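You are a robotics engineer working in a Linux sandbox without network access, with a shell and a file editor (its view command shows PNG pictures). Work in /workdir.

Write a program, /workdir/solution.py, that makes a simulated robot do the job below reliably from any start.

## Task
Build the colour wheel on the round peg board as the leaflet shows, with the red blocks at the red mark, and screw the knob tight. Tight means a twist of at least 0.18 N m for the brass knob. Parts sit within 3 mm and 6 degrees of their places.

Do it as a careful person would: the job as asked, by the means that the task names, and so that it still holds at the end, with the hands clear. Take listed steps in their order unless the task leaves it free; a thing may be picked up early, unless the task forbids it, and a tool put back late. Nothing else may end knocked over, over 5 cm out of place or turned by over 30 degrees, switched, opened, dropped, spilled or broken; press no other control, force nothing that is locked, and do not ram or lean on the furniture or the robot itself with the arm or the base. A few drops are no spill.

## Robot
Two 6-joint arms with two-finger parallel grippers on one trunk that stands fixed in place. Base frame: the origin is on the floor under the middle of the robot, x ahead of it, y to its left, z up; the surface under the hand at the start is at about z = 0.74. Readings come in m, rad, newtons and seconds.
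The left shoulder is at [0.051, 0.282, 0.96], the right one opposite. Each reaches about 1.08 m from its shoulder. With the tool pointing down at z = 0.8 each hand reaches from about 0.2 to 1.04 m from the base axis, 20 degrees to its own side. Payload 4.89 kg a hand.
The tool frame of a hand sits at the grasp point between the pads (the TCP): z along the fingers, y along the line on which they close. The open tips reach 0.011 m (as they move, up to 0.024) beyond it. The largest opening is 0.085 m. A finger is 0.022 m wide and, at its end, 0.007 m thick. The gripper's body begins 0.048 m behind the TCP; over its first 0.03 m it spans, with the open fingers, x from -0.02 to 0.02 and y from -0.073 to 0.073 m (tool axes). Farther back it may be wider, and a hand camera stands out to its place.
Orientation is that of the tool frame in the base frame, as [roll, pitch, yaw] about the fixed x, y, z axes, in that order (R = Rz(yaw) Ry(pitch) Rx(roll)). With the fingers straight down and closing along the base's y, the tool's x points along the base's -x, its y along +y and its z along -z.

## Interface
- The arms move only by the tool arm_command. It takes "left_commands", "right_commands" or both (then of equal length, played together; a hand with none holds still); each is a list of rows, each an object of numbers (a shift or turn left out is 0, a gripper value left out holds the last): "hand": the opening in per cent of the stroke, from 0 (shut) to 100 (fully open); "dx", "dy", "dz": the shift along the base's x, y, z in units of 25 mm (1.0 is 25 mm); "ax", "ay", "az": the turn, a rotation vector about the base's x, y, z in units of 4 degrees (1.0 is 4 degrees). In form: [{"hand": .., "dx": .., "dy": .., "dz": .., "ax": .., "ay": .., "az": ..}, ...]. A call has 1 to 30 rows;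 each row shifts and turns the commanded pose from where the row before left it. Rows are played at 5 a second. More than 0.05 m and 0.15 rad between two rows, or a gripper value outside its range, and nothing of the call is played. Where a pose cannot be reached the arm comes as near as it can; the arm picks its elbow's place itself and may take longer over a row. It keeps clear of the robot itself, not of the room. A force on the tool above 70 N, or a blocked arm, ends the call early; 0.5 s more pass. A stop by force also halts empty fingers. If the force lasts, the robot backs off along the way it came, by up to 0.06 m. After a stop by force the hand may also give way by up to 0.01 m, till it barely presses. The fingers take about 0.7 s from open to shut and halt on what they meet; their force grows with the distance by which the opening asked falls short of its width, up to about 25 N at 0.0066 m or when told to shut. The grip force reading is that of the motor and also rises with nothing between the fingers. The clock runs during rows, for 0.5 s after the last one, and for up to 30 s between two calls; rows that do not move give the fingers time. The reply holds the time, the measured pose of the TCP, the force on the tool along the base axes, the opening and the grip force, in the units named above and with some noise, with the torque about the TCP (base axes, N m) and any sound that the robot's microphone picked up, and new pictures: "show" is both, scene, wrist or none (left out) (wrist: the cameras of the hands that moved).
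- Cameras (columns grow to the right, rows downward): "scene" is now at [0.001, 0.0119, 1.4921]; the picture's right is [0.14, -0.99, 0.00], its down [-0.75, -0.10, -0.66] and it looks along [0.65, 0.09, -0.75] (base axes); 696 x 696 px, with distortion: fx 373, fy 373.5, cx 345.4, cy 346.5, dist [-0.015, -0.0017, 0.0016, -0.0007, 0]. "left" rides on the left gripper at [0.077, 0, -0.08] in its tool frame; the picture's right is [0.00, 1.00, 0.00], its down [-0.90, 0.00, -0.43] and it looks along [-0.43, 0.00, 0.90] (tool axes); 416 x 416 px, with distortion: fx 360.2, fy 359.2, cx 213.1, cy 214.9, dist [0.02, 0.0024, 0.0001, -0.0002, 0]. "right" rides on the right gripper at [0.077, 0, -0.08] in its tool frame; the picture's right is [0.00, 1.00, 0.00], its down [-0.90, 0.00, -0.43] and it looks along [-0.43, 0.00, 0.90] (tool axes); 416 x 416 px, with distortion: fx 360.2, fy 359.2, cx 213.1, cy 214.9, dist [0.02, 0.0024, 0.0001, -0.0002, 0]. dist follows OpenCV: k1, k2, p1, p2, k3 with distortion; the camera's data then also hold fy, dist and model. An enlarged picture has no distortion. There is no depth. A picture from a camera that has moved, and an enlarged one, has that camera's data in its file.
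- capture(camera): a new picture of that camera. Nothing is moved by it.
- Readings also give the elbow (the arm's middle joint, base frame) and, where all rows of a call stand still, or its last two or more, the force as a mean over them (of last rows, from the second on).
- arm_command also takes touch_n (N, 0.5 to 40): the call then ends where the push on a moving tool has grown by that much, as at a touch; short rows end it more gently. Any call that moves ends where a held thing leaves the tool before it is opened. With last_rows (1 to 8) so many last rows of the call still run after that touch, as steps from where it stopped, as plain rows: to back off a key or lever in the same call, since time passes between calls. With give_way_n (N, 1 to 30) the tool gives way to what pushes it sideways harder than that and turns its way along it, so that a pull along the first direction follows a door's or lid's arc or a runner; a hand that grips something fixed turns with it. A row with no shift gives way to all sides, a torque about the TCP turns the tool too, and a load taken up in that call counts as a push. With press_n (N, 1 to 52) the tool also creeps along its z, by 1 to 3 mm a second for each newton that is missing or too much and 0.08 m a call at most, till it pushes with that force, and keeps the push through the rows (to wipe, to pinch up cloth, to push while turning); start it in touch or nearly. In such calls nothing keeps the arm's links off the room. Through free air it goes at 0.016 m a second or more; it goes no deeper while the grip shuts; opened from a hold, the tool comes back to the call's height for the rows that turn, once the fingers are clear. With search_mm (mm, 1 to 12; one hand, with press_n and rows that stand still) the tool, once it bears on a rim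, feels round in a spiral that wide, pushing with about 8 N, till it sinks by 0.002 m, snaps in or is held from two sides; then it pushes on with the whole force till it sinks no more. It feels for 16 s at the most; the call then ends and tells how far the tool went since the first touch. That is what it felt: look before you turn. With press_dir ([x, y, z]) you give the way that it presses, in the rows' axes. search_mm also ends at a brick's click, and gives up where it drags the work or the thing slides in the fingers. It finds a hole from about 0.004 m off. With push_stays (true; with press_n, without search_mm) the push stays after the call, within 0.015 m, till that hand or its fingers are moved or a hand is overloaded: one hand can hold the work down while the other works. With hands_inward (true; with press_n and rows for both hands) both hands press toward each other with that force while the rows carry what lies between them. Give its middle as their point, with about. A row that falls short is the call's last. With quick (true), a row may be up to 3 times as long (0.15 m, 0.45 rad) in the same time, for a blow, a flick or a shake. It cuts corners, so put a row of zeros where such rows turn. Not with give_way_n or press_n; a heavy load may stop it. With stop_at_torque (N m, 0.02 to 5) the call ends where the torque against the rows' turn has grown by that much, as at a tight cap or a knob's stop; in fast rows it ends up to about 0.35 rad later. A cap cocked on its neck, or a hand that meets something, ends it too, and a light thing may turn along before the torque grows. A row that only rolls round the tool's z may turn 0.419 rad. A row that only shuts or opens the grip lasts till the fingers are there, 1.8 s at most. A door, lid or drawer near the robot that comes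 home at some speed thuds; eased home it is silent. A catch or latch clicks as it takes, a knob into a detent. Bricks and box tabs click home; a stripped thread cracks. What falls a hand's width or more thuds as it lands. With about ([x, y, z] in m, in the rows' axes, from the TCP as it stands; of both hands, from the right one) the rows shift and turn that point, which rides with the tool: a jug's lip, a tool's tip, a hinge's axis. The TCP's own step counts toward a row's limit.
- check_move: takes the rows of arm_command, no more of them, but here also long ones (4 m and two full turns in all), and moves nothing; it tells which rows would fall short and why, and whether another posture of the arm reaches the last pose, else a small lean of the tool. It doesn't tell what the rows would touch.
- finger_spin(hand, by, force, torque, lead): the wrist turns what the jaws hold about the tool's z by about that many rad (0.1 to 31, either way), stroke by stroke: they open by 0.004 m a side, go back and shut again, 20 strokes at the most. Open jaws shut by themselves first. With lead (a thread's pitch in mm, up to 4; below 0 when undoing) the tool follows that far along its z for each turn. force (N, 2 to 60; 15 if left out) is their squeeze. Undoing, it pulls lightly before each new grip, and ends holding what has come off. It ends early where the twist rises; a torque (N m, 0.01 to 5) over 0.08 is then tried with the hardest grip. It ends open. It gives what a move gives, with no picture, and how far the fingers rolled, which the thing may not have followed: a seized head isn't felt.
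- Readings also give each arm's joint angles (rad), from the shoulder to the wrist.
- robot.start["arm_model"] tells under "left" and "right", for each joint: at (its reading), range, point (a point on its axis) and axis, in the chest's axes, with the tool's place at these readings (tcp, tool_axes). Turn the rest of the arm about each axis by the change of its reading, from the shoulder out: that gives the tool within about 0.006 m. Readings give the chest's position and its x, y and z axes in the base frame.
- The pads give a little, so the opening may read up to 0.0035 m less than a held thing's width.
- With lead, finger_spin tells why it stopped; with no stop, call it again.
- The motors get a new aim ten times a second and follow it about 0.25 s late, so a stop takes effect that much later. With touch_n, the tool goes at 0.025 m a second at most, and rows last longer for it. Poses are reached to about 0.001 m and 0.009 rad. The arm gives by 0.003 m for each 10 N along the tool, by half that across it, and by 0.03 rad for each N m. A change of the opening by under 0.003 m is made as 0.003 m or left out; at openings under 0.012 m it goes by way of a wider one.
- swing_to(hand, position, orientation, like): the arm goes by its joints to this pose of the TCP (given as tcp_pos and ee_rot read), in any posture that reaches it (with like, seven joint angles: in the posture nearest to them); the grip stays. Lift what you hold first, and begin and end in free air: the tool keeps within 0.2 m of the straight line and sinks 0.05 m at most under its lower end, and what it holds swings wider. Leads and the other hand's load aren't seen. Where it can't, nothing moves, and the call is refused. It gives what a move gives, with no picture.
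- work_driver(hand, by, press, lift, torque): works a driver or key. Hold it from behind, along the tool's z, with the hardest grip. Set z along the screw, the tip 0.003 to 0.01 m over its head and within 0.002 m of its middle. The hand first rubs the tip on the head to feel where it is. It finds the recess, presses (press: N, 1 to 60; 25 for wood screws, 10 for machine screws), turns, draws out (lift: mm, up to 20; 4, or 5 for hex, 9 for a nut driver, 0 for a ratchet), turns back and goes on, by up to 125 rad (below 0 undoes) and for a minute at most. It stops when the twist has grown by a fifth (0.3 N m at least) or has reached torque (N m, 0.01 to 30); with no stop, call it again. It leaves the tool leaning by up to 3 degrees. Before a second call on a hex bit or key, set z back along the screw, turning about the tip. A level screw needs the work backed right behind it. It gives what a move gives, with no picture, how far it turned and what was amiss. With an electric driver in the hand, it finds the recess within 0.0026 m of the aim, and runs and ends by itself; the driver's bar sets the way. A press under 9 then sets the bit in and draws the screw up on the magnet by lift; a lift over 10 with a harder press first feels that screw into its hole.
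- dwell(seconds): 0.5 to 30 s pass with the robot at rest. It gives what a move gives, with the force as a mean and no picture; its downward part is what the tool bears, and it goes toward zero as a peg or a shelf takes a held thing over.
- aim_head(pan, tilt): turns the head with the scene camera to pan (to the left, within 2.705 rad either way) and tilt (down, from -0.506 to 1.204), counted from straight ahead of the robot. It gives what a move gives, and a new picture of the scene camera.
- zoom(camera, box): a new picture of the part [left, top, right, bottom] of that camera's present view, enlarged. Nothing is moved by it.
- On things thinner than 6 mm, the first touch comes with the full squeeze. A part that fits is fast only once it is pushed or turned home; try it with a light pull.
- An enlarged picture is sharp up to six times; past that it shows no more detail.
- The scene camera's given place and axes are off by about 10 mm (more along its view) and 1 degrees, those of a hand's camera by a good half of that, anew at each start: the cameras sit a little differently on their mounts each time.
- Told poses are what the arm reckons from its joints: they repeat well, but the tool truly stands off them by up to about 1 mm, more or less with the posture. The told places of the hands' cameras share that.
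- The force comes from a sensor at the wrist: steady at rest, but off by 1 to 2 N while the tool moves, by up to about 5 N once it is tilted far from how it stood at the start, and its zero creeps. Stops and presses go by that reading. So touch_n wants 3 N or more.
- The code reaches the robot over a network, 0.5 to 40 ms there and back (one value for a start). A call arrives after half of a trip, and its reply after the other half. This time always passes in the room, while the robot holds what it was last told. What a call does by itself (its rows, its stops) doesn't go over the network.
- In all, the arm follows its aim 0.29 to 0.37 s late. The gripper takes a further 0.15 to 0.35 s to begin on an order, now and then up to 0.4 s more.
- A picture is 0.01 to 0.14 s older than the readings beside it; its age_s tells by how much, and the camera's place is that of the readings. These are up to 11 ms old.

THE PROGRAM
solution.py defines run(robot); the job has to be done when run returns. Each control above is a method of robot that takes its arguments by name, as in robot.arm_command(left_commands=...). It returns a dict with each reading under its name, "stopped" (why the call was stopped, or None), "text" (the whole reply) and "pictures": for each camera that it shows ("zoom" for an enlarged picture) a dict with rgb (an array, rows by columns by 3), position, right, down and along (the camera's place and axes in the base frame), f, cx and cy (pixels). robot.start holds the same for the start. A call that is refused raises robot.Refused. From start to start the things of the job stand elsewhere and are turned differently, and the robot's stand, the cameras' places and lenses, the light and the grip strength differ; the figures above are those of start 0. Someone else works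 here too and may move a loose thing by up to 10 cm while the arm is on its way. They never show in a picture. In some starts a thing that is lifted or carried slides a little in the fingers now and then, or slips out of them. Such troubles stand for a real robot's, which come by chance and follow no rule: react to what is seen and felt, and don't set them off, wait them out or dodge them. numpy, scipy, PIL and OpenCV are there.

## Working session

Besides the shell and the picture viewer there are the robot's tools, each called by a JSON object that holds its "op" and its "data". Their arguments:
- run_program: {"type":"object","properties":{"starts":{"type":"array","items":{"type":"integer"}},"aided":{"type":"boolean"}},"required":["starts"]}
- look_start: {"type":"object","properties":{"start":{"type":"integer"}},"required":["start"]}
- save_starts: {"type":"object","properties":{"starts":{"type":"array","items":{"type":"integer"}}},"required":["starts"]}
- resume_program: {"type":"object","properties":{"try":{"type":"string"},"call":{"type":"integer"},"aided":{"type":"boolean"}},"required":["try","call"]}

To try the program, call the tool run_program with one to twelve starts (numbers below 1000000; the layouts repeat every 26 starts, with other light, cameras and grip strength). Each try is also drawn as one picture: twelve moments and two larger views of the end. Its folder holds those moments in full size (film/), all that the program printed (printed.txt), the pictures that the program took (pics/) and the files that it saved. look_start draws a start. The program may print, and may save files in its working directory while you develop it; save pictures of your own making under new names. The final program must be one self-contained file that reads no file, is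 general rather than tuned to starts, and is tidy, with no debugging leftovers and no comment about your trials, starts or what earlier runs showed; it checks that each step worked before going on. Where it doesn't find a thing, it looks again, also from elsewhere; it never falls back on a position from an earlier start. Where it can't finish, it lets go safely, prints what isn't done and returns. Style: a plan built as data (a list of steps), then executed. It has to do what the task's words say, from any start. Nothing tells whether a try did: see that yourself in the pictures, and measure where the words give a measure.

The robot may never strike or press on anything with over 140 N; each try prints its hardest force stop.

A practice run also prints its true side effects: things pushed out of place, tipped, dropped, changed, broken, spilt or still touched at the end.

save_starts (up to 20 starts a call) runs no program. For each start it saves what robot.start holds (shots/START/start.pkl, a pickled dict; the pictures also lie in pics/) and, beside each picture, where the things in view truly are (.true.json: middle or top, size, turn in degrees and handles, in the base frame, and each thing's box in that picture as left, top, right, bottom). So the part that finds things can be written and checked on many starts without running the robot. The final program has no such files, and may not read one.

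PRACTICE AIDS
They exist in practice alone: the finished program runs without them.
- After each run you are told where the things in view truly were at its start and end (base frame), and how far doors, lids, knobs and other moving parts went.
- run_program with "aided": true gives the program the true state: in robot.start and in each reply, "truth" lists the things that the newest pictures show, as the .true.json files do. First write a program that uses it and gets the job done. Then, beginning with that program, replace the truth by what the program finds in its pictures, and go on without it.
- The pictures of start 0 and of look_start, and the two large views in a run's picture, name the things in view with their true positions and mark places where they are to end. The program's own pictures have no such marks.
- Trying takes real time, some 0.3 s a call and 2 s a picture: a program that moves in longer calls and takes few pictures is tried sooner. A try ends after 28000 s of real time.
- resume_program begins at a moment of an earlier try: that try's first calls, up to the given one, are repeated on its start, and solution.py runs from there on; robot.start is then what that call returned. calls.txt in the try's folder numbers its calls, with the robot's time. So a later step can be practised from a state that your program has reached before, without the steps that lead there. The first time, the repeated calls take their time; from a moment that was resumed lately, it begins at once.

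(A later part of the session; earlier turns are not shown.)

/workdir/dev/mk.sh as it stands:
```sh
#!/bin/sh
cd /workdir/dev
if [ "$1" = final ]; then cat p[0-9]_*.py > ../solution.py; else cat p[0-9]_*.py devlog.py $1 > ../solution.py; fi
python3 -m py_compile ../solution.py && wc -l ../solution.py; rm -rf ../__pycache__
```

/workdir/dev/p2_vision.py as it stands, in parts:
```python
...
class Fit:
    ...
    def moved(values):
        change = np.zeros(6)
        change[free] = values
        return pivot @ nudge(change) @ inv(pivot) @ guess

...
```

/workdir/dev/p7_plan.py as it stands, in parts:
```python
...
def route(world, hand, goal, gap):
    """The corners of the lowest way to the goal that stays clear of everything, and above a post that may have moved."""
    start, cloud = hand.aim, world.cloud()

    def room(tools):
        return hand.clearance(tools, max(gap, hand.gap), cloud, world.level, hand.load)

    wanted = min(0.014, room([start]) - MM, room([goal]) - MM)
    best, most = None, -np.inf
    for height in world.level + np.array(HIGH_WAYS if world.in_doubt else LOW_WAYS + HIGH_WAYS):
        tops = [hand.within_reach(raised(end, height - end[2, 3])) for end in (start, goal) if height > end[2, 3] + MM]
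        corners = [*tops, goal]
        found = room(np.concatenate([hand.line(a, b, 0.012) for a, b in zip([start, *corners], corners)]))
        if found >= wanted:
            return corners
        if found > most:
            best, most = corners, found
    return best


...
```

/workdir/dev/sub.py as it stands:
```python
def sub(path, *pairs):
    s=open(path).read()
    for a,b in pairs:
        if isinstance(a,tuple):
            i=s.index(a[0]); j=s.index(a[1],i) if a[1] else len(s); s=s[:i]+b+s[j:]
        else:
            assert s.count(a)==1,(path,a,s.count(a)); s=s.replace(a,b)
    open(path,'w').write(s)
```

```bash
cd /workdir/dev && cat p1_geometry.py p3_things.py; cat x_board.py; cat sm.py ends.py
```

```text
"""Builds the colour wheel on the round peg board and screws the knob tight.

One hand works at a time; a part goes from one to the other by way of the table.
Every part is found in the hand cameras' pictures by fitting its outline.
Lengths are in metres and angles in radians; a pose is a 4 x 4 matrix.
"""
from contextlib import suppress
from dataclasses import dataclass
from functools import cache, cached_property
from itertools import product

import cv2
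import numpy as np
from numpy.linalg import inv, norm
from scipy import ndimage
from scipy.spatial import ConvexHull, cKDTree
from scipy.spatial.distance import cdist
from scipy.spatial.transform import Rotation

MM = 0.001
DEG = np.pi / 180
UP = np.array([0.0, 0.0, 1.0])


# ---------------------------------------------------------------- geometry

def turn(vector):
    return cv2.Rodrigues(np.asarray(vector, float))[0]


def turns(vectors):
    return Rotation.from_rotvec(vectors).as_matrix()


def rotvec(matrix):
    return Rotation.from_matrix(matrix[:3, :3]).as_rotvec()


def pose(place=(0, 0, 0), axes=None):
    result = np.eye(4)
    result[:3, 3] = place
    if axes is not None:
        result[:3, :3] = axes
    return result


def flat(x, y, z, yaw=0.0):
    return pose((x, y, z), turn(yaw * UP))


def nudge(change):
    """The pose for a shift and a rotation vector."""
    return pose(change[:3], turn(change[3:6]))


def shifted(frame, shift):
    return pose(shift) @ frame


def raised(frame, height):
    return shifted(frame, height * UP)


def backed(tool, distance):
    """The tool pose drawn back along its fingers."""
    return tool @ pose(-distance * UP)


def apply(frame, points):
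    return points @ frame[:3, :3].T + frame[:3, 3]


def apply_each(frames, points):
    return points @ frames[:, :3, :3].transpose(0, 2, 1) + frames[:, None, :3, 3]


def laid(down):
    """The least turn that makes this direction point down."""
    return Rotation.align_vectors([-UP], [down])[0].as_matrix()


def unit(vectors):
    return vectors / np.maximum(norm(vectors, axis=-1, keepdims=True), 1e-12)


def heading(angle):
    return np.stack([np.cos(angle), np.sin(angle), np.zeros_like(angle)], -1)


def tilt_of(frame):
    return np.arccos(np.clip(frame[2, 2], -1, 1))


def apart(a, b):
    """The level distance between two poses."""
    return norm(a[:2, 3] - b[:2, 3])


def near_to(points, others, distance):
    """Which points lie within this level distance of one of the others."""
    return cKDTree(others[:, :2]).query(points[:, :2], distance_upper_bound=distance)[0] < distance


class Solid:
    """A convex body. Each row of edges holds a point on an edge, the edge's direction
    and the normals of the two faces that meet there; skin holds points all over it."""

    def __init__(self, corners, pitch=2 * MM):
        self.corners = np.asarray(corners, float)
        hull = ConvexHull(self.corners)
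        self.planes = np.unique(hull.equations.round(6) + 0.0, axis=0)
        self.middle = (self.corners.min(0) + self.corners.max(0)) / 2
        self.radius = norm(self.corners - self.middle, axis=1).max()
        normals = hull.equations[:, :3]
        rows = []
        for i, others in enumerate(hull.neighbors):
            for k, j in enumerate(others):
                if i < j and normals[i] @ normals[j] < 0.9999:
                    ends = self.corners[np.delete(hull.simplices[i], k)]
                    rows.append(edge_rows(*ends, normals[i], normals[j], pitch))
        self.edges = np.concatenate(rows)
        spans = (np.linspace(a, b, 2 + int((b - a) / (4 * pitch)))
                 for a, b in zip(self.corners.min(0), self.corners.max(0)))
        grid = np.stack(np.meshgrid(*spans), -1).reshape(-1, 3)
        self.skin = np.vstack([self.edges[::2, 0], grid[abs(self.distance(grid)) < 0.1 * MM]])

    def distance(self, points):
        """How far the points lie outside; never more than they truly do."""
        return (points @ self.planes[:, :3].T + self.planes[:, 3]).max(-1)

    def hides(self, eye, points, margin=0.0):
        """Which lines of sight from the eye to the points pass through the body."""
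        start = self.planes[:, :3] @ eye + self.planes[:, 3] - margin
        rate = (points - eye) @ self.planes[:, :3].T
        share = -start / np.where(abs(rate) < 1e-9, 1e-9, rate)
        enter = np.where(rate <= -1e-9, share, 0).max(1)
        leave = np.where(rate > -1e-9, share, 1).min(1)
        return np.maximum(enter, 0) < np.minimum(leave, 1)

    def falls_on(self, down):
        """The normal of the face that lies under the middle."""
        rates = np.maximum(self.planes[:, :3] @ down, 1e-9)
        return self.planes[np.argmin(-(self.planes @ (*self.middle, 1)) / rates), :3]

    def posed(self, middles, axes, level):
        """The poses with these middles and axes, lifted where they would sink below the level."""
        frames = np.tile(np.eye(4), (len(axes), 1, 1))
        frames[:, :3, :3] = axes
        frames[:, :3, 3] = middles - axes @ self.middle
        frames[:, 2, 3] = np.maximum(frames[:, 2, 3], level - (axes[:, 2] @ self.corners.T).min(1))
        return frames


def edge_rows(a, b, normal, other_normal, pitch):
    count = max(1, round(norm(b - a) / pitch))
    points = a + np.outer((np.arange(count) + 0.5) / count, b - a)
    return np.array([[p, unit(b - a), normal, other_normal] for p in points])


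def moved_edges(frame, edges):
    return edges @ frame[:3, :3].T + np.outer((1, 0, 0, 0), frame[:3, 3])


def painted(corners, pitch=2 * MM):
    """The edge rows of a figure on a level face; its two normals are the same."""
    pairs = zip(corners, np.roll(corners, -1, 0))
    return np.concatenate([edge_rows(a, b, UP, UP, pitch) for a, b in pairs])


def ring(radius, z, sides=32):
    return radius * heading(np.arange(sides) * 2 * np.pi / sides) + z * UP


def lathe(profile, sides=32, pitch=2 * MM):
    """A round body from (radius, height) pairs in mm."""
    return Solid(np.vstack([ring(r * MM, z * MM, sides) for r, z in profile]), pitch)


def cuboid(low, high):
    """The corners of a box that is given in mm."""
    return np.array([(x, y, z) for x in (low[0], high[0]) for y in (low[1], high[1])
                     for z in (low[2], high[2])]) * MM


def wedge(depth, length, height):
    """An eighth of a ring, in mm. Its x points to the long side, away from the post."""
    short = length - 2 * depth * np.tan(np.pi / 8)
    return Solid(np.array([(x, side * y, z) for x, y in ((depth / 2, length / 2), (-depth / 2, short / 2))
                           for side in (-1, 1) for z in (0, height)]) * MM)


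# ---------------------------------------------------------------- the kit

TABLE_GUESS = 0.74
BOARD_RADIUS = 120 * MM
BOARD_HEIGHT = 20 * MM
POST_HEIGHT = 80 * MM
THREAD_LENGTH = 7.5 * MM    # how far the knob goes down as it is screwed tight

# The board's frame lies on its top at the post, with x toward the red mark.
BOARD = lathe([(120, -20), (120, -2), (118, 0)], sides=36, pitch=3 * MM)
POST = lathe([(4, 0), (4, 78), (2.8, 80)], sides=12)
PEG = Solid(np.vstack([cuboid((-9, -5, 0), (9, 5, 6.5)), cuboid((-7.5, -3.5, 7), (7.5, 3.5, 8))]))
MARK = np.array([(101, 0, 0), (114, -26, 0), (117, 0, 0), (114, 26, 0)]) * MM
RIM_AND_MARK = np.concatenate([BOARD.edges[np.isclose(BOARD.edges[:, 0, 2], -2 * MM)], painted(MARK, MM)])
PEG_TOP = PEG.edges[PEG.edges[:, 0, 2] > 6.4 * MM]
WOOD_HUES = (27, 57)


@dataclass(eq=False)
class Kind:
    """A shape of part; its frame lies in the middle of its underside."""
    solid: Solid
    floor: float            # how near to its underside the fingertips may come
    strengths: tuple        # the range of its colour's strength
    shades: tuple = None    # for a bored part, the range of its brightness against the table's
    is_round: bool = True

    def __post_init__(self):
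        self.width, _, self.height = np.ptp(self.solid.corners, axis=0)
        self.top_edges = self.solid.edges[np.isclose(self.solid.edges[:, 0, 2], self.height)]
        self.is_bored = self.shades is not None
        self.flip = nudge((0, 0, self.height, np.pi, 0, 0))
        # The faces on which it can lie, as their normals with the underside first.
        sides = ring(1, 0, 12) if self.is_round else [n for n in self.solid.planes[:, :3] if abs(n[2]) < 0.5]
        self.faces = np.array([-UP, UP, *sides])
        # The middle of the mouth of each socket or bore, and four points around it.
        mouth = np.vstack([(0, 0, 0), ring(9 * MM, 0, 4) * (1 if self.is_round else 1.4, 1, 0)])
        self.mouths = [(-UP, mouth), (UP, mouth + self.height * UP)][:1 + self.is_bored]


DEEP = Kind(wedge(36, 81.3, 18), 9.5 * MM, strengths=(0.5, 9), is_round=False)
PALE = Kind(wedge(32, 50, 31), 21.5 * MM, strengths=(0.14, 0.72), is_round=False)
HUB = Kind(lathe([(28.5, 0), (28.5, 45.5)]), 34 * MM, strengths=(0, 0.25), shades=(0, 0.7))
GREY = Kind(lathe([(24, 0), (24, 11)]), 2.5 * MM, strengths=(0, 0.25), shades=(0.65, 1.25))
WHITE = Kind(lathe([(19, 0), (19, 11)]), 2.5 * MM, strengths=(0, 0.25), shades=(1.15, 9))
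KNOB = Kind(lathe([(12.8, 0), (12.8, 12), (11.8, 15.3), (8.5, 18.2), (3.5, 19.8)], sides=48), 4 * MM,
            strengths=(0.75, 9))

# The leaflet's colours, anticlockwise from the red mark, with their ranges of hue in degrees.
WHEEL = {"red": (-16, 20), "orange": (20, 44), "yellow": (44, 70), "green": (86, 132),
         "teal": (162, 198), "blue": (200, 238), "purple": (250, 292), "pink": (296, 340)}
RINGS = {"deep": (DEEP, 82 * MM), "pale": (PALE, 46 * MM)}
# What goes on the post, with its hues and with its height over the board when it is put on.
STACK = {"black hub": (HUB, None, 0), "grey disc": (GREY, None, 45.5 * MM), "white disc": (WHITE, None, 56.5 * MM),
         "brass knob": (KNOB, (35, 63), 68 * MM + THREAD_LENGTH)}


@dataclass(eq=False)
class Part:
    name: str
    kind: Kind
    hues: tuple
    seat: np.ndarray            # its place in the board's frame
    frame: np.ndarray = None    # where it lies loose, if that is known
    last_seen: np.ndarray = None
    seated: bool = False
    failures: int = 0

    def middle(self, frame):
        return apply(frame, self.kind.solid.middle)

    def strays(self, frame, other):
        """The farthest that one of its corners lies from where it would be at the other pose."""
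        corners = self.kind.solid.corners
        return norm(apply(frame, corners) - apply(other, corners), axis=1).max()

    def lose(self, frame):
        self.frame, self.last_seen, self.seated = None, self.middle(frame), False


def kit():
    blocks = [Part(f"{shade} {colour} block", kind, hues, flat(0, 0, 0, k * np.pi / 4) @ pose((radius, 0, 0)))
              for shade, (kind, radius) in RINGS.items() for k, (colour, hues) in enumerate(WHEEL.items())]
    return blocks + [Part(name, kind, hues, pose(height * UP)) for name, (kind, hues, height) in STACK.items()]


# the belief about the board is made stale, as if it had been moved
_X = dict(done=set())
def _stale(w, key):
    if key in _X['done']: return
    _X['done'].add(key)
    rng = _X.setdefault('rng', np.random.default_rng(int(w.board[0, 3] * 1e4)))
    cloud = np.vstack([w.clutter[w.clutter[:, 2] > w.level + 0.2]] + [apply(p.frame, p.kind.solid.skin) for p in w.loose()])
    for k in range(300):
        sh = rng.uniform(0.055, 0.1) * heading(rng.uniform(0, 7))
        if sh[0] < 0.01 and norm((cloud - w.board[:3, 3] - sh)[:, :2], axis=1).min() > 0.125 - k * 0.0003: break
    w.board = shifted(w.board, sh) @ flat(0, 0, 0, rng.uniform(-20, 20) * DEG); _log('INJECT', key, sh * 1e3); builtins.print('inject', key)
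_sw = Builder.sweep
def _sw2(s, *a):
    _stale(s.world, 'survey'); return _sw(s, *a)
Builder.sweep = _sw2
_pi = Builder.put_in
def _pi2(s, hand, target):
    if hand.part.name in ('deep red block', 'deep green block', 'pale red block', 'pale blue block', 'grey disc'):
        b = s.world.board; _stale(s.world, hand.part.name); target = s.world.board @ inv(b) @ target
    _pi(s, hand, target)
Builder.put_in = _pi2
_os = Builder.over_seat
def _os2(s, hand):
    if hand.part.name in ('deep purple block', 'pale green block', 'white disc'): _stale(s.world, hand.part.name + ' late')
    return _os(s, hand)
Builder.over_seat = _os2
_st = Builder.screw_tight
def screw_tight(s, n):
    _stale(s.world, 'screw'); _st(s, n)
Builder.screw_tight = screw_tight
"""summary of runs: sm.py prefix"""
import glob,re,sys
for d in sorted(glob.glob(f'/workdir/runs/{sys.argv[1]}*')):
    L=open(d+'/log.txt').read().split('\n'); print('==',d.split('/')[-1],'takes',sum(' TAKE ' in l for l in L),'stops',sum(' STOP arm' in l for l in L))
    for l in L:
        if re.search(r'PRINT|INJECT|FOUND|nothing|twist \d|PULLED|False|GIVEUP|heard|lost|Error',l) and 'PRINT The wheel' not in l: print('  ',l[:170])
"""leaflet and last hand picture of each run: ends.py prefix"""
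import glob,sys,cv2,numpy as np
ims=[]
for d in sorted(sum((glob.glob('/workdir/runs/%s*'%p) for p in sys.argv[1:]),[])):
    z=cv2.imread(sorted(glob.glob(d+'/pics/*zoom*.png'))[1])[110:340,300:560]
    h=cv2.imread(sorted([f for f in glob.glob(d+'/pics/*.png') if 'left' in f or 'right' in f],key=lambda f:int(f.split('/')[-1].split('_')[0]))[-1])
    im=np.hstack([cv2.resize(z,(416,416),interpolation=cv2.INTER_CUBIC),h]); cv2.putText(im,d.split('_')[-1],(420,20),0,.7,(0,255,255),2); ims.append(im)
ims+=[ims[0]*0]*(len(ims)%2)
cv2.imwrite('/workdir/pics/m.png',np.vstack([np.hstack(ims[i:i+2]) for i in range(0,len(ims),2)]))
```

```bash
cd /workdir/dev && python3 - <<'E'
from sub import sub
sub('p7_plan.py',('''"""The corners of the lowest way to the goal that stays clear of everything, and above a post that may have moved."""''','''"""The corners of the lowest clear way to the goal; it keeps above the post while that may have moved."""'''))
E
awk 'length>120 {print FILENAME": "FNR}' p[0-9]_*.py; ./mk.sh x_board.py; cat devlog.py | head -120
```

```text
2126 ../solution.py


# ======== development only ========
import pickle, time, traceback, copy
np.set_printoptions(precision=2, suppress=True, linewidth=200)
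_L = dict(states={}, views=[], n=0, b=None, f=None)
def yaw_of(frame): return np.arctan2(frame[1, 0], frame[0, 0])
def _log(*a):
    b = _L['b']
    _L['f'].write('[%d %.0fs] ' % (_L['n'], b.hands[0].readings['t']) + ' '.join(str(x) for x in a) + '\n'); _L['f'].flush()
def _snap(b):
    w = b.world
    return dict(level=w.level, board=w.board, parts=[(p.name, p.frame, p.seated) for p in w.parts], origin=b.origin,
                hands=[(h.mount, h.white, h.part and h.part.name, None if h.hold is None else h.hold.copy(), h.aim) for h in b.hands])
def _wrap(owner, name, after):
    inner = owner[name] if isinstance(owner, dict) else getattr(owner, name)
    def outer(*a, **k):
        r = inner(*a, **k); after(r, *a, **k); return r
    if isinstance(owner, dict): owner[name] = outer
    else: setattr(owner, name, outer)
    return inner, outer
def _d(a, b):
    m = inv(a) @ b
    return '%s mm %s deg' % (m[:3, 3] * 1e3, rotvec(m) / DEG)
class _Robot:
    def __init__(s, r): s._r = r; s.start = r.start; s.Refused = r.Refused
    def __getattr__(s, name):
        def f(**k):
            r = getattr(s._r, name)(**k); _L['n'] += 1
            if r.get('stopped'): _log('STOP', name, r['stopped'][:110].replace('the force on the tool changed by as much as was asked; the commanded pose now lies o', 'touch'), [r[k[:-9] + '_tcp_pos'] for k in k if k.endswith('_commands')])
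            x = [l for l in r['text'].split('\n') if not l.startswith(('left', 'right', 'chest', 'head', 't:', 'stopped in'))]
            if x and name not in ('capture', 'zoom', 'aim_head'): _log('TEXT', str(x)[:250])
            if name in ('aim_head', 'zoom'): _L['views'].append(dict(n=_L['n'], cam='scene', pic=list(r['pictures'].values())[0], snap=_snap(_L['b'])))
            if name == 'capture': _L['views'].append(dict(n=_L['n'], cam=k['camera'], pic=r['pictures'][k['camera']], snap=_snap(_L['b']), state={a: v for a, v in _L['b'].hands[0].readings.items() if a.startswith(k['camera']) or a == 't'}))
            return r
        return f
def _ln(m, f):
    d = lambda t: '%+.0f/%+.0f' % (np.degrees(np.arcsin(t[2, 0])), np.degrees(np.arcsin(t[2, 1])))
    return '%s %s>%s w %.0f to %s cost %.0f' % (m.hand.side, d(f @ m.grip.tool), d(m.target @ m.grip.tool), m.grip.width * 1e3, m.target[:2, 3], m.cost)
_take = Builder.take
def _take2(s, part, move):
    f = s.world.place_of(part); _log('TAKE', part.name, f[:3, 3] * 1e3, _face(part, f), _ln(move, f), _face(part, move.target)); _L['states'][_L['n']] = pickle.dumps((_snap(s), s.world.clutter, s.world.bare, s.world.top)); _take(s, part, move)
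Builder.take = _take2
_hold = Builder.carry
def _hold2(s, hand, *a):
    h = hand.hold.copy(); v = _hold(s, hand, *a); f = fit_pose([View(_L['views'][-1]['pic'], hand.mount, fingers(hand.tool, hand.gap))], hand.part.kind.solid.edges, hand.tool @ hand.hold, [1e-5] * 6, (1.5,))
    _log('  hold', bool(v), _d(h, hand.hold), 'gap', hand.gap, 'sup %.2f' % f.support); return v
Builder.carry = _hold2
def _face(p, f):
    n = p.kind.faces[(p.kind.faces @ f[2, :3]).argmin()]
    return ('up' if n[2] < -.9 else 'over' if n[2] > .9 else 'side' if p.kind.is_round else 'long' if n[0] > .9 else 'short' if n[0] < -.9 else 'end') + '%+.0f' % np.degrees(np.arccos(min(1, -n @ f[2, :3])))
_wrap(World, 'glimpse', lambda r, s, v, p, o: r is not None and _log('  glimpse', p.name, r * 1e3))
_wrap(World, 'identify', lambda r, s, v, p, o: _log('FOUND' if p not in s.lost() else '  nothing', p.name, len(v), p.seated or p.frame is not None and (p.middle(p.frame) * 1e3, _face(p, p.frame))))
_wrap(Part, 'lose', lambda r, p, f: _log('  lost', p.name))
_wrap(Builder, 'tighten', lambda r, s, h: _log('  twist', r, h.tool[:3, 3] * 1e3))
_wrap(Builder, 'pull_post', lambda r, s, sh: _log('PULLED', sh * 1e3, s.world.board[:3, 3] * 1e3))
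_wrap(globals(), 'fit_edges', lambda r, *a, **k: _L.update(fit=r))
_wrap(globals(), 'find_rim', lambda r, v, z: _L.update(rim=r))
_wrap(World, 'refind_board', lambda r, s, v: _log('REFIND', r, 'rim %.2f' % _L['rim'][0], _L['rim'][1] * 1e3, s.board[:3, 3] * 1e3, '%.1f' % (yaw_of(s.board) / DEG), 'mark', colour_matches(v, [s.board])))
_tb = World.track_board
def _tb2(s, view, *a, **k):
    b = s.board; r = _tb(s, view, *a, **k); _log('  board', r, _d(b, s.board), 'sup %.2f n %d' % (_L['fit'].support, _L['fit'].count)); return r
World.track_board = _tb2
_wrap(World, 'in_seat', lambda r, s, v, p: _log('  seat', p.name, r, len(v), 'sup %.2f n %d' % (_L['fit'].support, _L['fit'].count), _L['fit'].values * (1e3, 1e3, 1e3, 57, 57, 57)))
_wrap(Builder, 'insert', lambda r, s, h, t: _log('  insert', r, '%.1f mm' % (((h.tool @ h.hold)[2, 3] - t[2, 3]) * 1e3), 'F', h.readings[h.side + '_force'], 'aim-tool', _d(h.aim, h.tool)))
_wrap(Builder, 'calibrate', lambda r, s, side: _log('CAL', side, _d(np.eye(4), s.hands[side == 'right'].mount), 'board', s.world.board[:3, 3] * 1e3, '%.2f' % (yaw_of(s.world.board) / DEG), 'sup %.2f' % _L['fit'].support))
def _fol(r, h, tools, *a, **k):
    if not r and norm(h.tool[:3, 3] - tools[-1][:3, 3]) > 1.5 * MM: _log('  astray', h.side, _d(tools[-1], h.tool), 'slack %.0f' % (1e3 * h.slack(tools[-1])))
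_wrap(Hand, 'follow', _fol)
_run = run
_gu = Builder.give_up
def _gu2(s):
    _log('GIVEUP', traceback.format_exc()[-700:]); _L['states'][_L['n']] = pickle.dumps((_snap(s), s.world.clutter, s.world.bare, s.world.top)); _gu(s)
Builder.give_up = _gu2
_init = Builder.__init__
def _init2(s, robot):
    _init(s, robot); _L['b'] = s
    if RESUME:
        snap, s.world.clutter, s.world.bare, s.world.top = pickle.loads(RESUME)
        s.world.level, s.world.board, s.origin = snap['level'], snap['board'], snap['origin']
        s.world.parts = [s.world.named(n) for n, _, _ in snap['parts']]
        for p, (_, f, z) in zip(s.world.parts, snap['parts']): p.frame, p.seated = f, z
        for h, (m, w, n, hold, aim) in zip(s.hands, snap['hands']): h.mount, h.white, h.aim, h.lens = m, w, aim if norm((aim - h.tool)[:3]) < .02 else h.tool, START['lens']
        PLAN[:] = [r for r in PLAN if r[1].__name__ != 'fit' or r[2] in [p.name for p in s.world.parts]][:CUT]
Builder.__init__ = _init2
import builtins
def print(*a): builtins.print(*[str(x)[:230] if 'Traceback' not in str(x) else x for x in a]); _log('PRINT', *a)
def run(robot):
    _L['f'] = open('log.txt', 'w'); t = time.process_time()
    PLAN[:] = [(r[0], getattr(Builder, r[1].__name__), *r[2:]) for r in PLAN]
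    if RESUME:
        del PLAN[:6]; robot.start.setdefault('arm_model', START['arm_model']); robot.start['pictures'] = {c: dict(p, rgb=np.zeros((9, 9, 3))) for c, p in START['pictures'].items()}
    try:
        _run(_Robot(robot))
    except Exception:
        print(traceback.format_exc()[-900:])
    print('cpu %.0f s, robot %.0f s, %d calls' % (time.process_time() - t, _L['b'].hands[0].readings['t'], _L['n']))
    for l in _L['views']: l['pic'] = dict(l['pic'], rgb=cv2.imencode('.png', l['pic']['rgb'])[1])
    pickle.dump(_L['states'], open('states.pkl', 'wb'))
    for k in range(0, len(_L['views']), 90): pickle.dump(_L['views'][k:k + 90], open('views%d.pkl' % (k // 90), 'wb'))
RESUME = None
CUT = None
```

{"op": "run_program", "data": {"starts": [161,163,159,168]}}

```text
start 161: the program ran to its end; ended at 1164 s after 647 calls; force stops 0; side effects: none; picture: runs/036_start161/film.png
truly, at the start (base frame, m): round peg board middle [0.862, 0.046, 0.79], turned 90.0 degrees; deep red block middle [0.668, 0.152, 0.749], turned 12.0 degrees; deep orange block middle [0.717, 0.243, 0.749], turned -103.0 degrees; deep yellow block middle [0.971, 0.328, 0.749], turned 32.0 degrees; deep green block middle [0.802, 0.229, 0.749], turned -93.0 degrees; deep teal block middle [0.876, 0.385, 0.749], turned -111.0 degrees; deep blue block middle [0.648, 0.375, 0.749], turned 16.0 degrees; deep purple block middle [0.745, 0.362, 0.749], turned -90.0 degrees; deep pink block middle [0.895, 0.221, 0.749], turned -164.0 degrees; pale red block middle [0.981, -0.179, 0.755], turned -76.0 degrees; pale orange block middle [0.891, -0.126, 0.755], turned -173.0 degrees; pale yellow block middle [0.7, -0.091, 0.755], turned 113.0 degrees; pale green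 block middle [0.681, -0.213, 0.755], turned 94.0 degrees; pale teal block middle [0.742, -0.194, 0.755], turned -80.0 degrees; pale blue block middle [0.702, -0.017, 0.755], turned -95.0 degrees; pale purple block middle [0.817, -0.167, 0.755], turned 97.0 degrees
truly, at the end (base frame, m): round peg board middle [0.861, 0.046, 0.79], turned 90.0 degrees; deep red block middle [0.943, 0.047, 0.769], turned -90.0 degrees; deep orange block middle [0.918, 0.104, 0.769], turned -45.0 degrees; deep yellow block middle [0.86, 0.128, 0.769], turned 0.0 degrees; deep green block middle [0.803, 0.104, 0.769], turned 45.0 degrees; deep teal block middle [0.779, 0.046, 0.769], turned 91.0 degrees; deep blue block middle [0.804, -0.012, 0.769], turned 135.0 degrees; deep purple block middle [0.861, -0.036, 0.769], turned -180.0 degrees; deep pink block middle [0.919, -0.011, 0.769], turned -135.0 degrees; pale red block middle [0.908, 0.046, 0.775], turned -90.0 degrees; pale orange block middle [0.894, 0.079, 0.775], turned -44.0 degrees; pale yellow block middle [0.861, 0.093, 0.775], turned 0.0 degrees; pale green block middle [0.828, 0.079, 0.775], turned 46.0 degrees; pale teal block middle [0.815, 0.046, 0.775], turned 90.0 degrees; pale blue block middle [0.829, 0.014, 0.775], turned 135.0 degrees; pale purple block middle [0.861, 0.0, 0.775], turned -179.0 degrees
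inject survey
find the parts: the board has been moved
inject deep red block
fit the deep red block: the board is not where it was
inject deep green block
fit the deep green block: the board is not where it was
inject deep purple block late
fit the deep purple block: the deep purple block is not in its seat
inject pale red block
fit the pale red block: the board is not where it was
inject pale green block late
fit the pale green block: the pale green block is not in its seat
inject pale blue block
fit the pale blue block: the board is not where it was
inject grey disc
fit the grey disc: the board is not where it was
inject white disc late
fit the white disc: the white disc is not in its seat
inject screw
The brass knob took a twist of 0.32 N m.
The wheel is built and the knob is tight.
cpu 63 s, robot 1164 s, 647 calls

start 163: the program ran to its end; ended at 1179 s after 643 calls; force stops 0; side effects: none; picture: runs/036_start163/film.png
truly, at the start (base frame, m): round peg board middle [0.85, 0.115, 0.79], turned 179.0 degrees; deep red block middle [0.673, 0.211, 0.749], turned -97.0 degrees; deep orange block middle [0.734, 0.335, 0.749], turned -80.0 degrees; deep yellow block middle [1.068, 0.373, 0.749], turned -95.0 degrees; deep green block middle [0.829, 0.333, 0.749], turned -39.0 degrees; deep teal block middle [0.872, 0.428, 0.749], turned 16.0 degrees; deep blue block middle [0.651, 0.446, 0.749], turned 112.0 degrees; deep purple block middle [0.747, 0.456, 0.749], turned -65.0 degrees; deep pink block middle [0.974, 0.33, 0.749], turned -72.0 degrees; pale red block middle [0.91, -0.181, 0.755], turned 40.0 degrees; pale orange block middle [0.915, -0.086, 0.755], turned -109.0 degrees; pale yellow block middle [0.692, -0.207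, 0.755], turned 46.0 degrees; pale green block middle [0.76, -0.167, 0.755], turned -97.0 degrees; pale teal block middle [0.753, -0.049, 0.755], turned -82.0 degrees; pale blue block middle [0.65, -0.081, 0.755], turned -40.0 degrees; pale purple block middle [0.837, -0.153, 0.755], turned -86.0 degrees
truly, at the end (base frame, m): round peg board middle [0.876, 0.139, 0.79], turned 178.0 degrees; deep red block middle [0.878, 0.22, 0.769], turned 0.0 degrees; deep orange block middle [0.82, 0.198, 0.769], turned 44.0 degrees; deep yellow block middle [0.794, 0.141, 0.769], turned 88.0 degrees; deep green block middle [0.817, 0.083, 0.769], turned 133.0 degrees; deep teal block middle [0.874, 0.057, 0.769], turned 178.0 degrees; deep blue block middle [0.932, 0.079, 0.769], turned -136.0 degrees; deep purple block middle [0.958, 0.136, 0.769], turned -92.0 degrees; deep pink block middle [0.936, 0.195, 0.769], turned -47.0 degrees; pale red block middle [0.877, 0.185, 0.775], turned -2.0 degrees; pale orange block middle [0.844, 0.172, 0.775], turned 43.0 degrees; pale yellow block middle [0.83, 0.14, 0.775], turned 88.0 degrees; pale green block middle [0.842, 0.107, 0.775], turned 133.0 degrees; pale teal block middle [0.874, 0.092, 0.775], turned 179.0 degrees; pale blue block middle [0.908, 0.105, 0.775], turned -137.0 degrees; pale purple block middle [0.922, 0.137, 0.775], turned -92.0 degrees
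inject survey
find the parts: the board has been moved
inject deep red block
fit the deep red block: the board is not where it was
inject deep green block
fit the deep green block: the board is not where it was
fit the deep purple block: the fingers did not get round the deep purple block
inject deep purple block late
fit the deep purple block: the board is not where it was
inject pale red block
fit the pale red block: the board is not where it was
inject pale green block late
fit the pale green block: the board is not where it was
inject pale blue block
fit the pale blue block: the board is not where it was
inject grey disc
fit the grey disc: the board is not where it was
inject white disc late
fit the white disc: the white disc is not in its seat
inject screw
The brass knob took a twist of 0.30 N m.
The wheel is built and the knob is tight.
cpu 57 s, robot 1179 s, 643 calls

start 159: the program ran to its end; ended at 1234 s after 707 calls; force stops 0; side effects: none; picture: runs/036_start159/film.png
truly, at the start (base frame, m): round peg board middle [0.907, 0.13, 0.79], turned -90.0 degrees; deep red block middle [0.7, 0.159, 0.749], turned 48.0 degrees; deep orange block middle [0.806, 0.316, 0.749], turned -99.0 degrees; deep yellow block middle [0.978, 0.477, 0.749], turned -107.0 degrees; deep green block middle [0.867, 0.322, 0.749], turned -85.0 degrees; deep teal block middle [0.898, 0.469, 0.749], turned -64.0 degrees; deep blue block middle [0.721, 0.369, 0.749], turned 34.0 degrees; deep purple block middle [0.791, 0.48, 0.749], turned -100.0 degrees; deep pink block middle [0.999, 0.345, 0.749], turned -5.0 degrees; pale red block middle [1.012, -0.153, 0.755], turned 97.0 degrees; pale orange block middle [0.967, -0.085, 0.755], turned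 -88.0 degrees; pale yellow block middle [0.661, -0.057, 0.755], turned -50.0 degrees; pale green block middle [0.825, -0.173, 0.755], turned -111.0 degrees; pale teal block middle [0.792, -0.074, 0.755], turned -79.0 degrees; pale blue block middle [0.725, 0.077, 0.755], turned -165.0 degrees; pale purple block middle [0.876, -0.091, 0.755], turned -107.0 degrees
truly, at the end (base frame, m): round peg board middle [0.88, 0.139, 0.79], turned -90.0 degrees; deep red block middle [0.798, 0.138, 0.769], turned 91.0 degrees; deep orange block middle [0.822, 0.081, 0.769], turned 135.0 degrees; deep yellow block middle [0.88, 0.057, 0.769], turned 180.0 degrees; deep green block middle [0.938, 0.081, 0.769], turned -135.0 degrees; deep teal block middle [0.962, 0.14, 0.769], turned -90.0 degrees; deep blue block middle [0.937, 0.197, 0.769], turned -45.0 degrees; deep purple block middle [0.879, 0.22, 0.769], turned 0.0 degrees; deep pink block middle [0.821, 0.196, 0.769], turned 45.0 degrees; pale red block middle [0.833, 0.138, 0.775], turned 90.0 degrees; pale orange block middle [0.847, 0.106, 0.775], turned 135.0 degrees; pale yellow block middle [0.88, 0.093, 0.775], turned -180.0 degrees; pale green block middle [0.912, 0.107, 0.775], turned -134.0 degrees; pale teal block middle [0.926, 0.139, 0.775], turned -90.0 degrees; pale blue block middle [0.912, 0.171, 0.775], turned -45.0 degrees; pale purple block middle [0.879, 0.185, 0.775], turned 0.0 degrees
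inject survey
find the parts: the board has been moved
inject deep red block
fit the deep red block: the board is not where it was
inject deep green block
fit the deep green block: the board is not where it was
fit the deep teal block: the fingers did not get round the deep teal block
inject deep purple block late
fit the deep purple block: the deep purple block is not in its seat
inject pale red block
fit the pale red block: the board is not where it was
inject pale green block late
fit the pale green block: the pale green block cannot go to its seat as it is held
inject pale blue block
fit the pale blue block: the board is not where it was
inject grey disc
fit the grey disc: the board is not where it was
inject white disc late
fit the white disc: the white disc cannot go to its seat as it is held
fit the white disc: the white disc has slid in the fingers
inject screw
The brass knob took a twist of 0.31 N m.
The wheel is built and the knob is tight.
cpu 67 s, robot 1234 s, 707 calls

start 168: the program ran to its end; ended at 1272 s after 653 calls; force stops 0; side effects: none; picture: runs/036_start168/film.png
truly, at the start (base frame, m): round peg board middle [0.889, 0.182, 0.79], turned -83.0 degrees; deep red block middle [0.685, 0.364, 0.749], turned 42.0 degrees; deep orange block middle [0.805, 0.399, 0.749], turned -103.0 degrees; deep yellow block middle [1.057, 0.51, 0.749], turned -27.0 degrees; deep green block middle [0.895, 0.39, 0.749], turned -108.0 degrees; deep teal block middle [0.893, 0.511, 0.749], turned -13.0 degrees; deep blue block middle [0.687, 0.479, 0.749], turned 159.0 degrees; deep purple block middle [0.749, 0.566, 0.749], turned -165.0 degrees; deep pink block middle [1.009, 0.407, 0.749], turned 138.0 degrees; pale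 red block middle [0.999, -0.103, 0.755], turned -103.0 degrees; pale orange block middle [1.004, -0.02, 0.755], turned -131.0 degrees; pale yellow block middle [0.793, -0.162, 0.755], turned -119.0 degrees; pale green block middle [0.81, -0.084, 0.755], turned 99.0 degrees; pale teal block middle [0.699, 0.023, 0.755], turned -69.0 degrees; pale blue block middle [0.69, -0.064, 0.755], turned -18.0 degrees; pale purple block middle [0.868, -0.001, 0.755], turned 69.0 degrees
truly, at the end (base frame, m): round peg board middle [0.896, 0.164, 0.79], turned -85.0 degrees; deep red block middle [0.815, 0.156, 0.769], turned 96.0 degrees; deep orange block middle [0.844, 0.1, 0.769], turned 140.0 degrees; deep yellow block middle [0.904, 0.082, 0.769], turned -175.0 degrees; deep green block middle [0.959, 0.111, 0.769], turned -130.0 degrees; deep teal block middle [0.978, 0.171, 0.769], turned -85.0 degrees; deep blue block middle [0.949, 0.226, 0.769], turned -40.0 degrees; deep purple block middle [0.889, 0.246, 0.769], turned 5.0 degrees; deep pink block middle [0.834, 0.216, 0.769], turned 50.0 degrees; pale red block middle [0.851, 0.16, 0.775], turned 95.0 degrees; pale orange block middle [0.866, 0.128, 0.775], turned 140.0 degrees; pale yellow block middle [0.9, 0.117, 0.775], turned -175.0 degrees; pale green block middle [0.932, 0.134, 0.775], turned -130.0 degrees; pale teal block middle [0.942, 0.168, 0.775], turned -85.0 degrees; pale blue block middle [0.926, 0.199, 0.775], turned -40.0 degrees; pale purple block middle [0.892, 0.209, 0.775], turned 5.0 degrees
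inject survey
find the parts: the board has been moved
inject deep red block
fit the deep red block: the board is not where it was
inject deep green block
fit the deep green block: the board is not where it was
inject deep purple block late
fit the deep purple block: the deep purple block is not in its seat
inject pale red block
fit the pale red block: the board is not where it was
inject pale green block late
fit the pale green block: the board is not where it was
inject pale blue block
fit the pale blue block: the board is not where it was
inject grey disc
fit the grey disc: the board is not where it was
inject white disc late
fit the white disc: the white disc is not in its seat
inject screw
The brass knob took a twist of 0.29 N m.
The wheel is built and the knob is tight.
cpu 57 s, robot 1272 s, 653 calls
```

```bash
cd /workdir/dev && mkdir -p old/v36 && cp p[0-9]_*.py old/v36/ && ./mk.sh
```

```text
2094 ../solution.py
```

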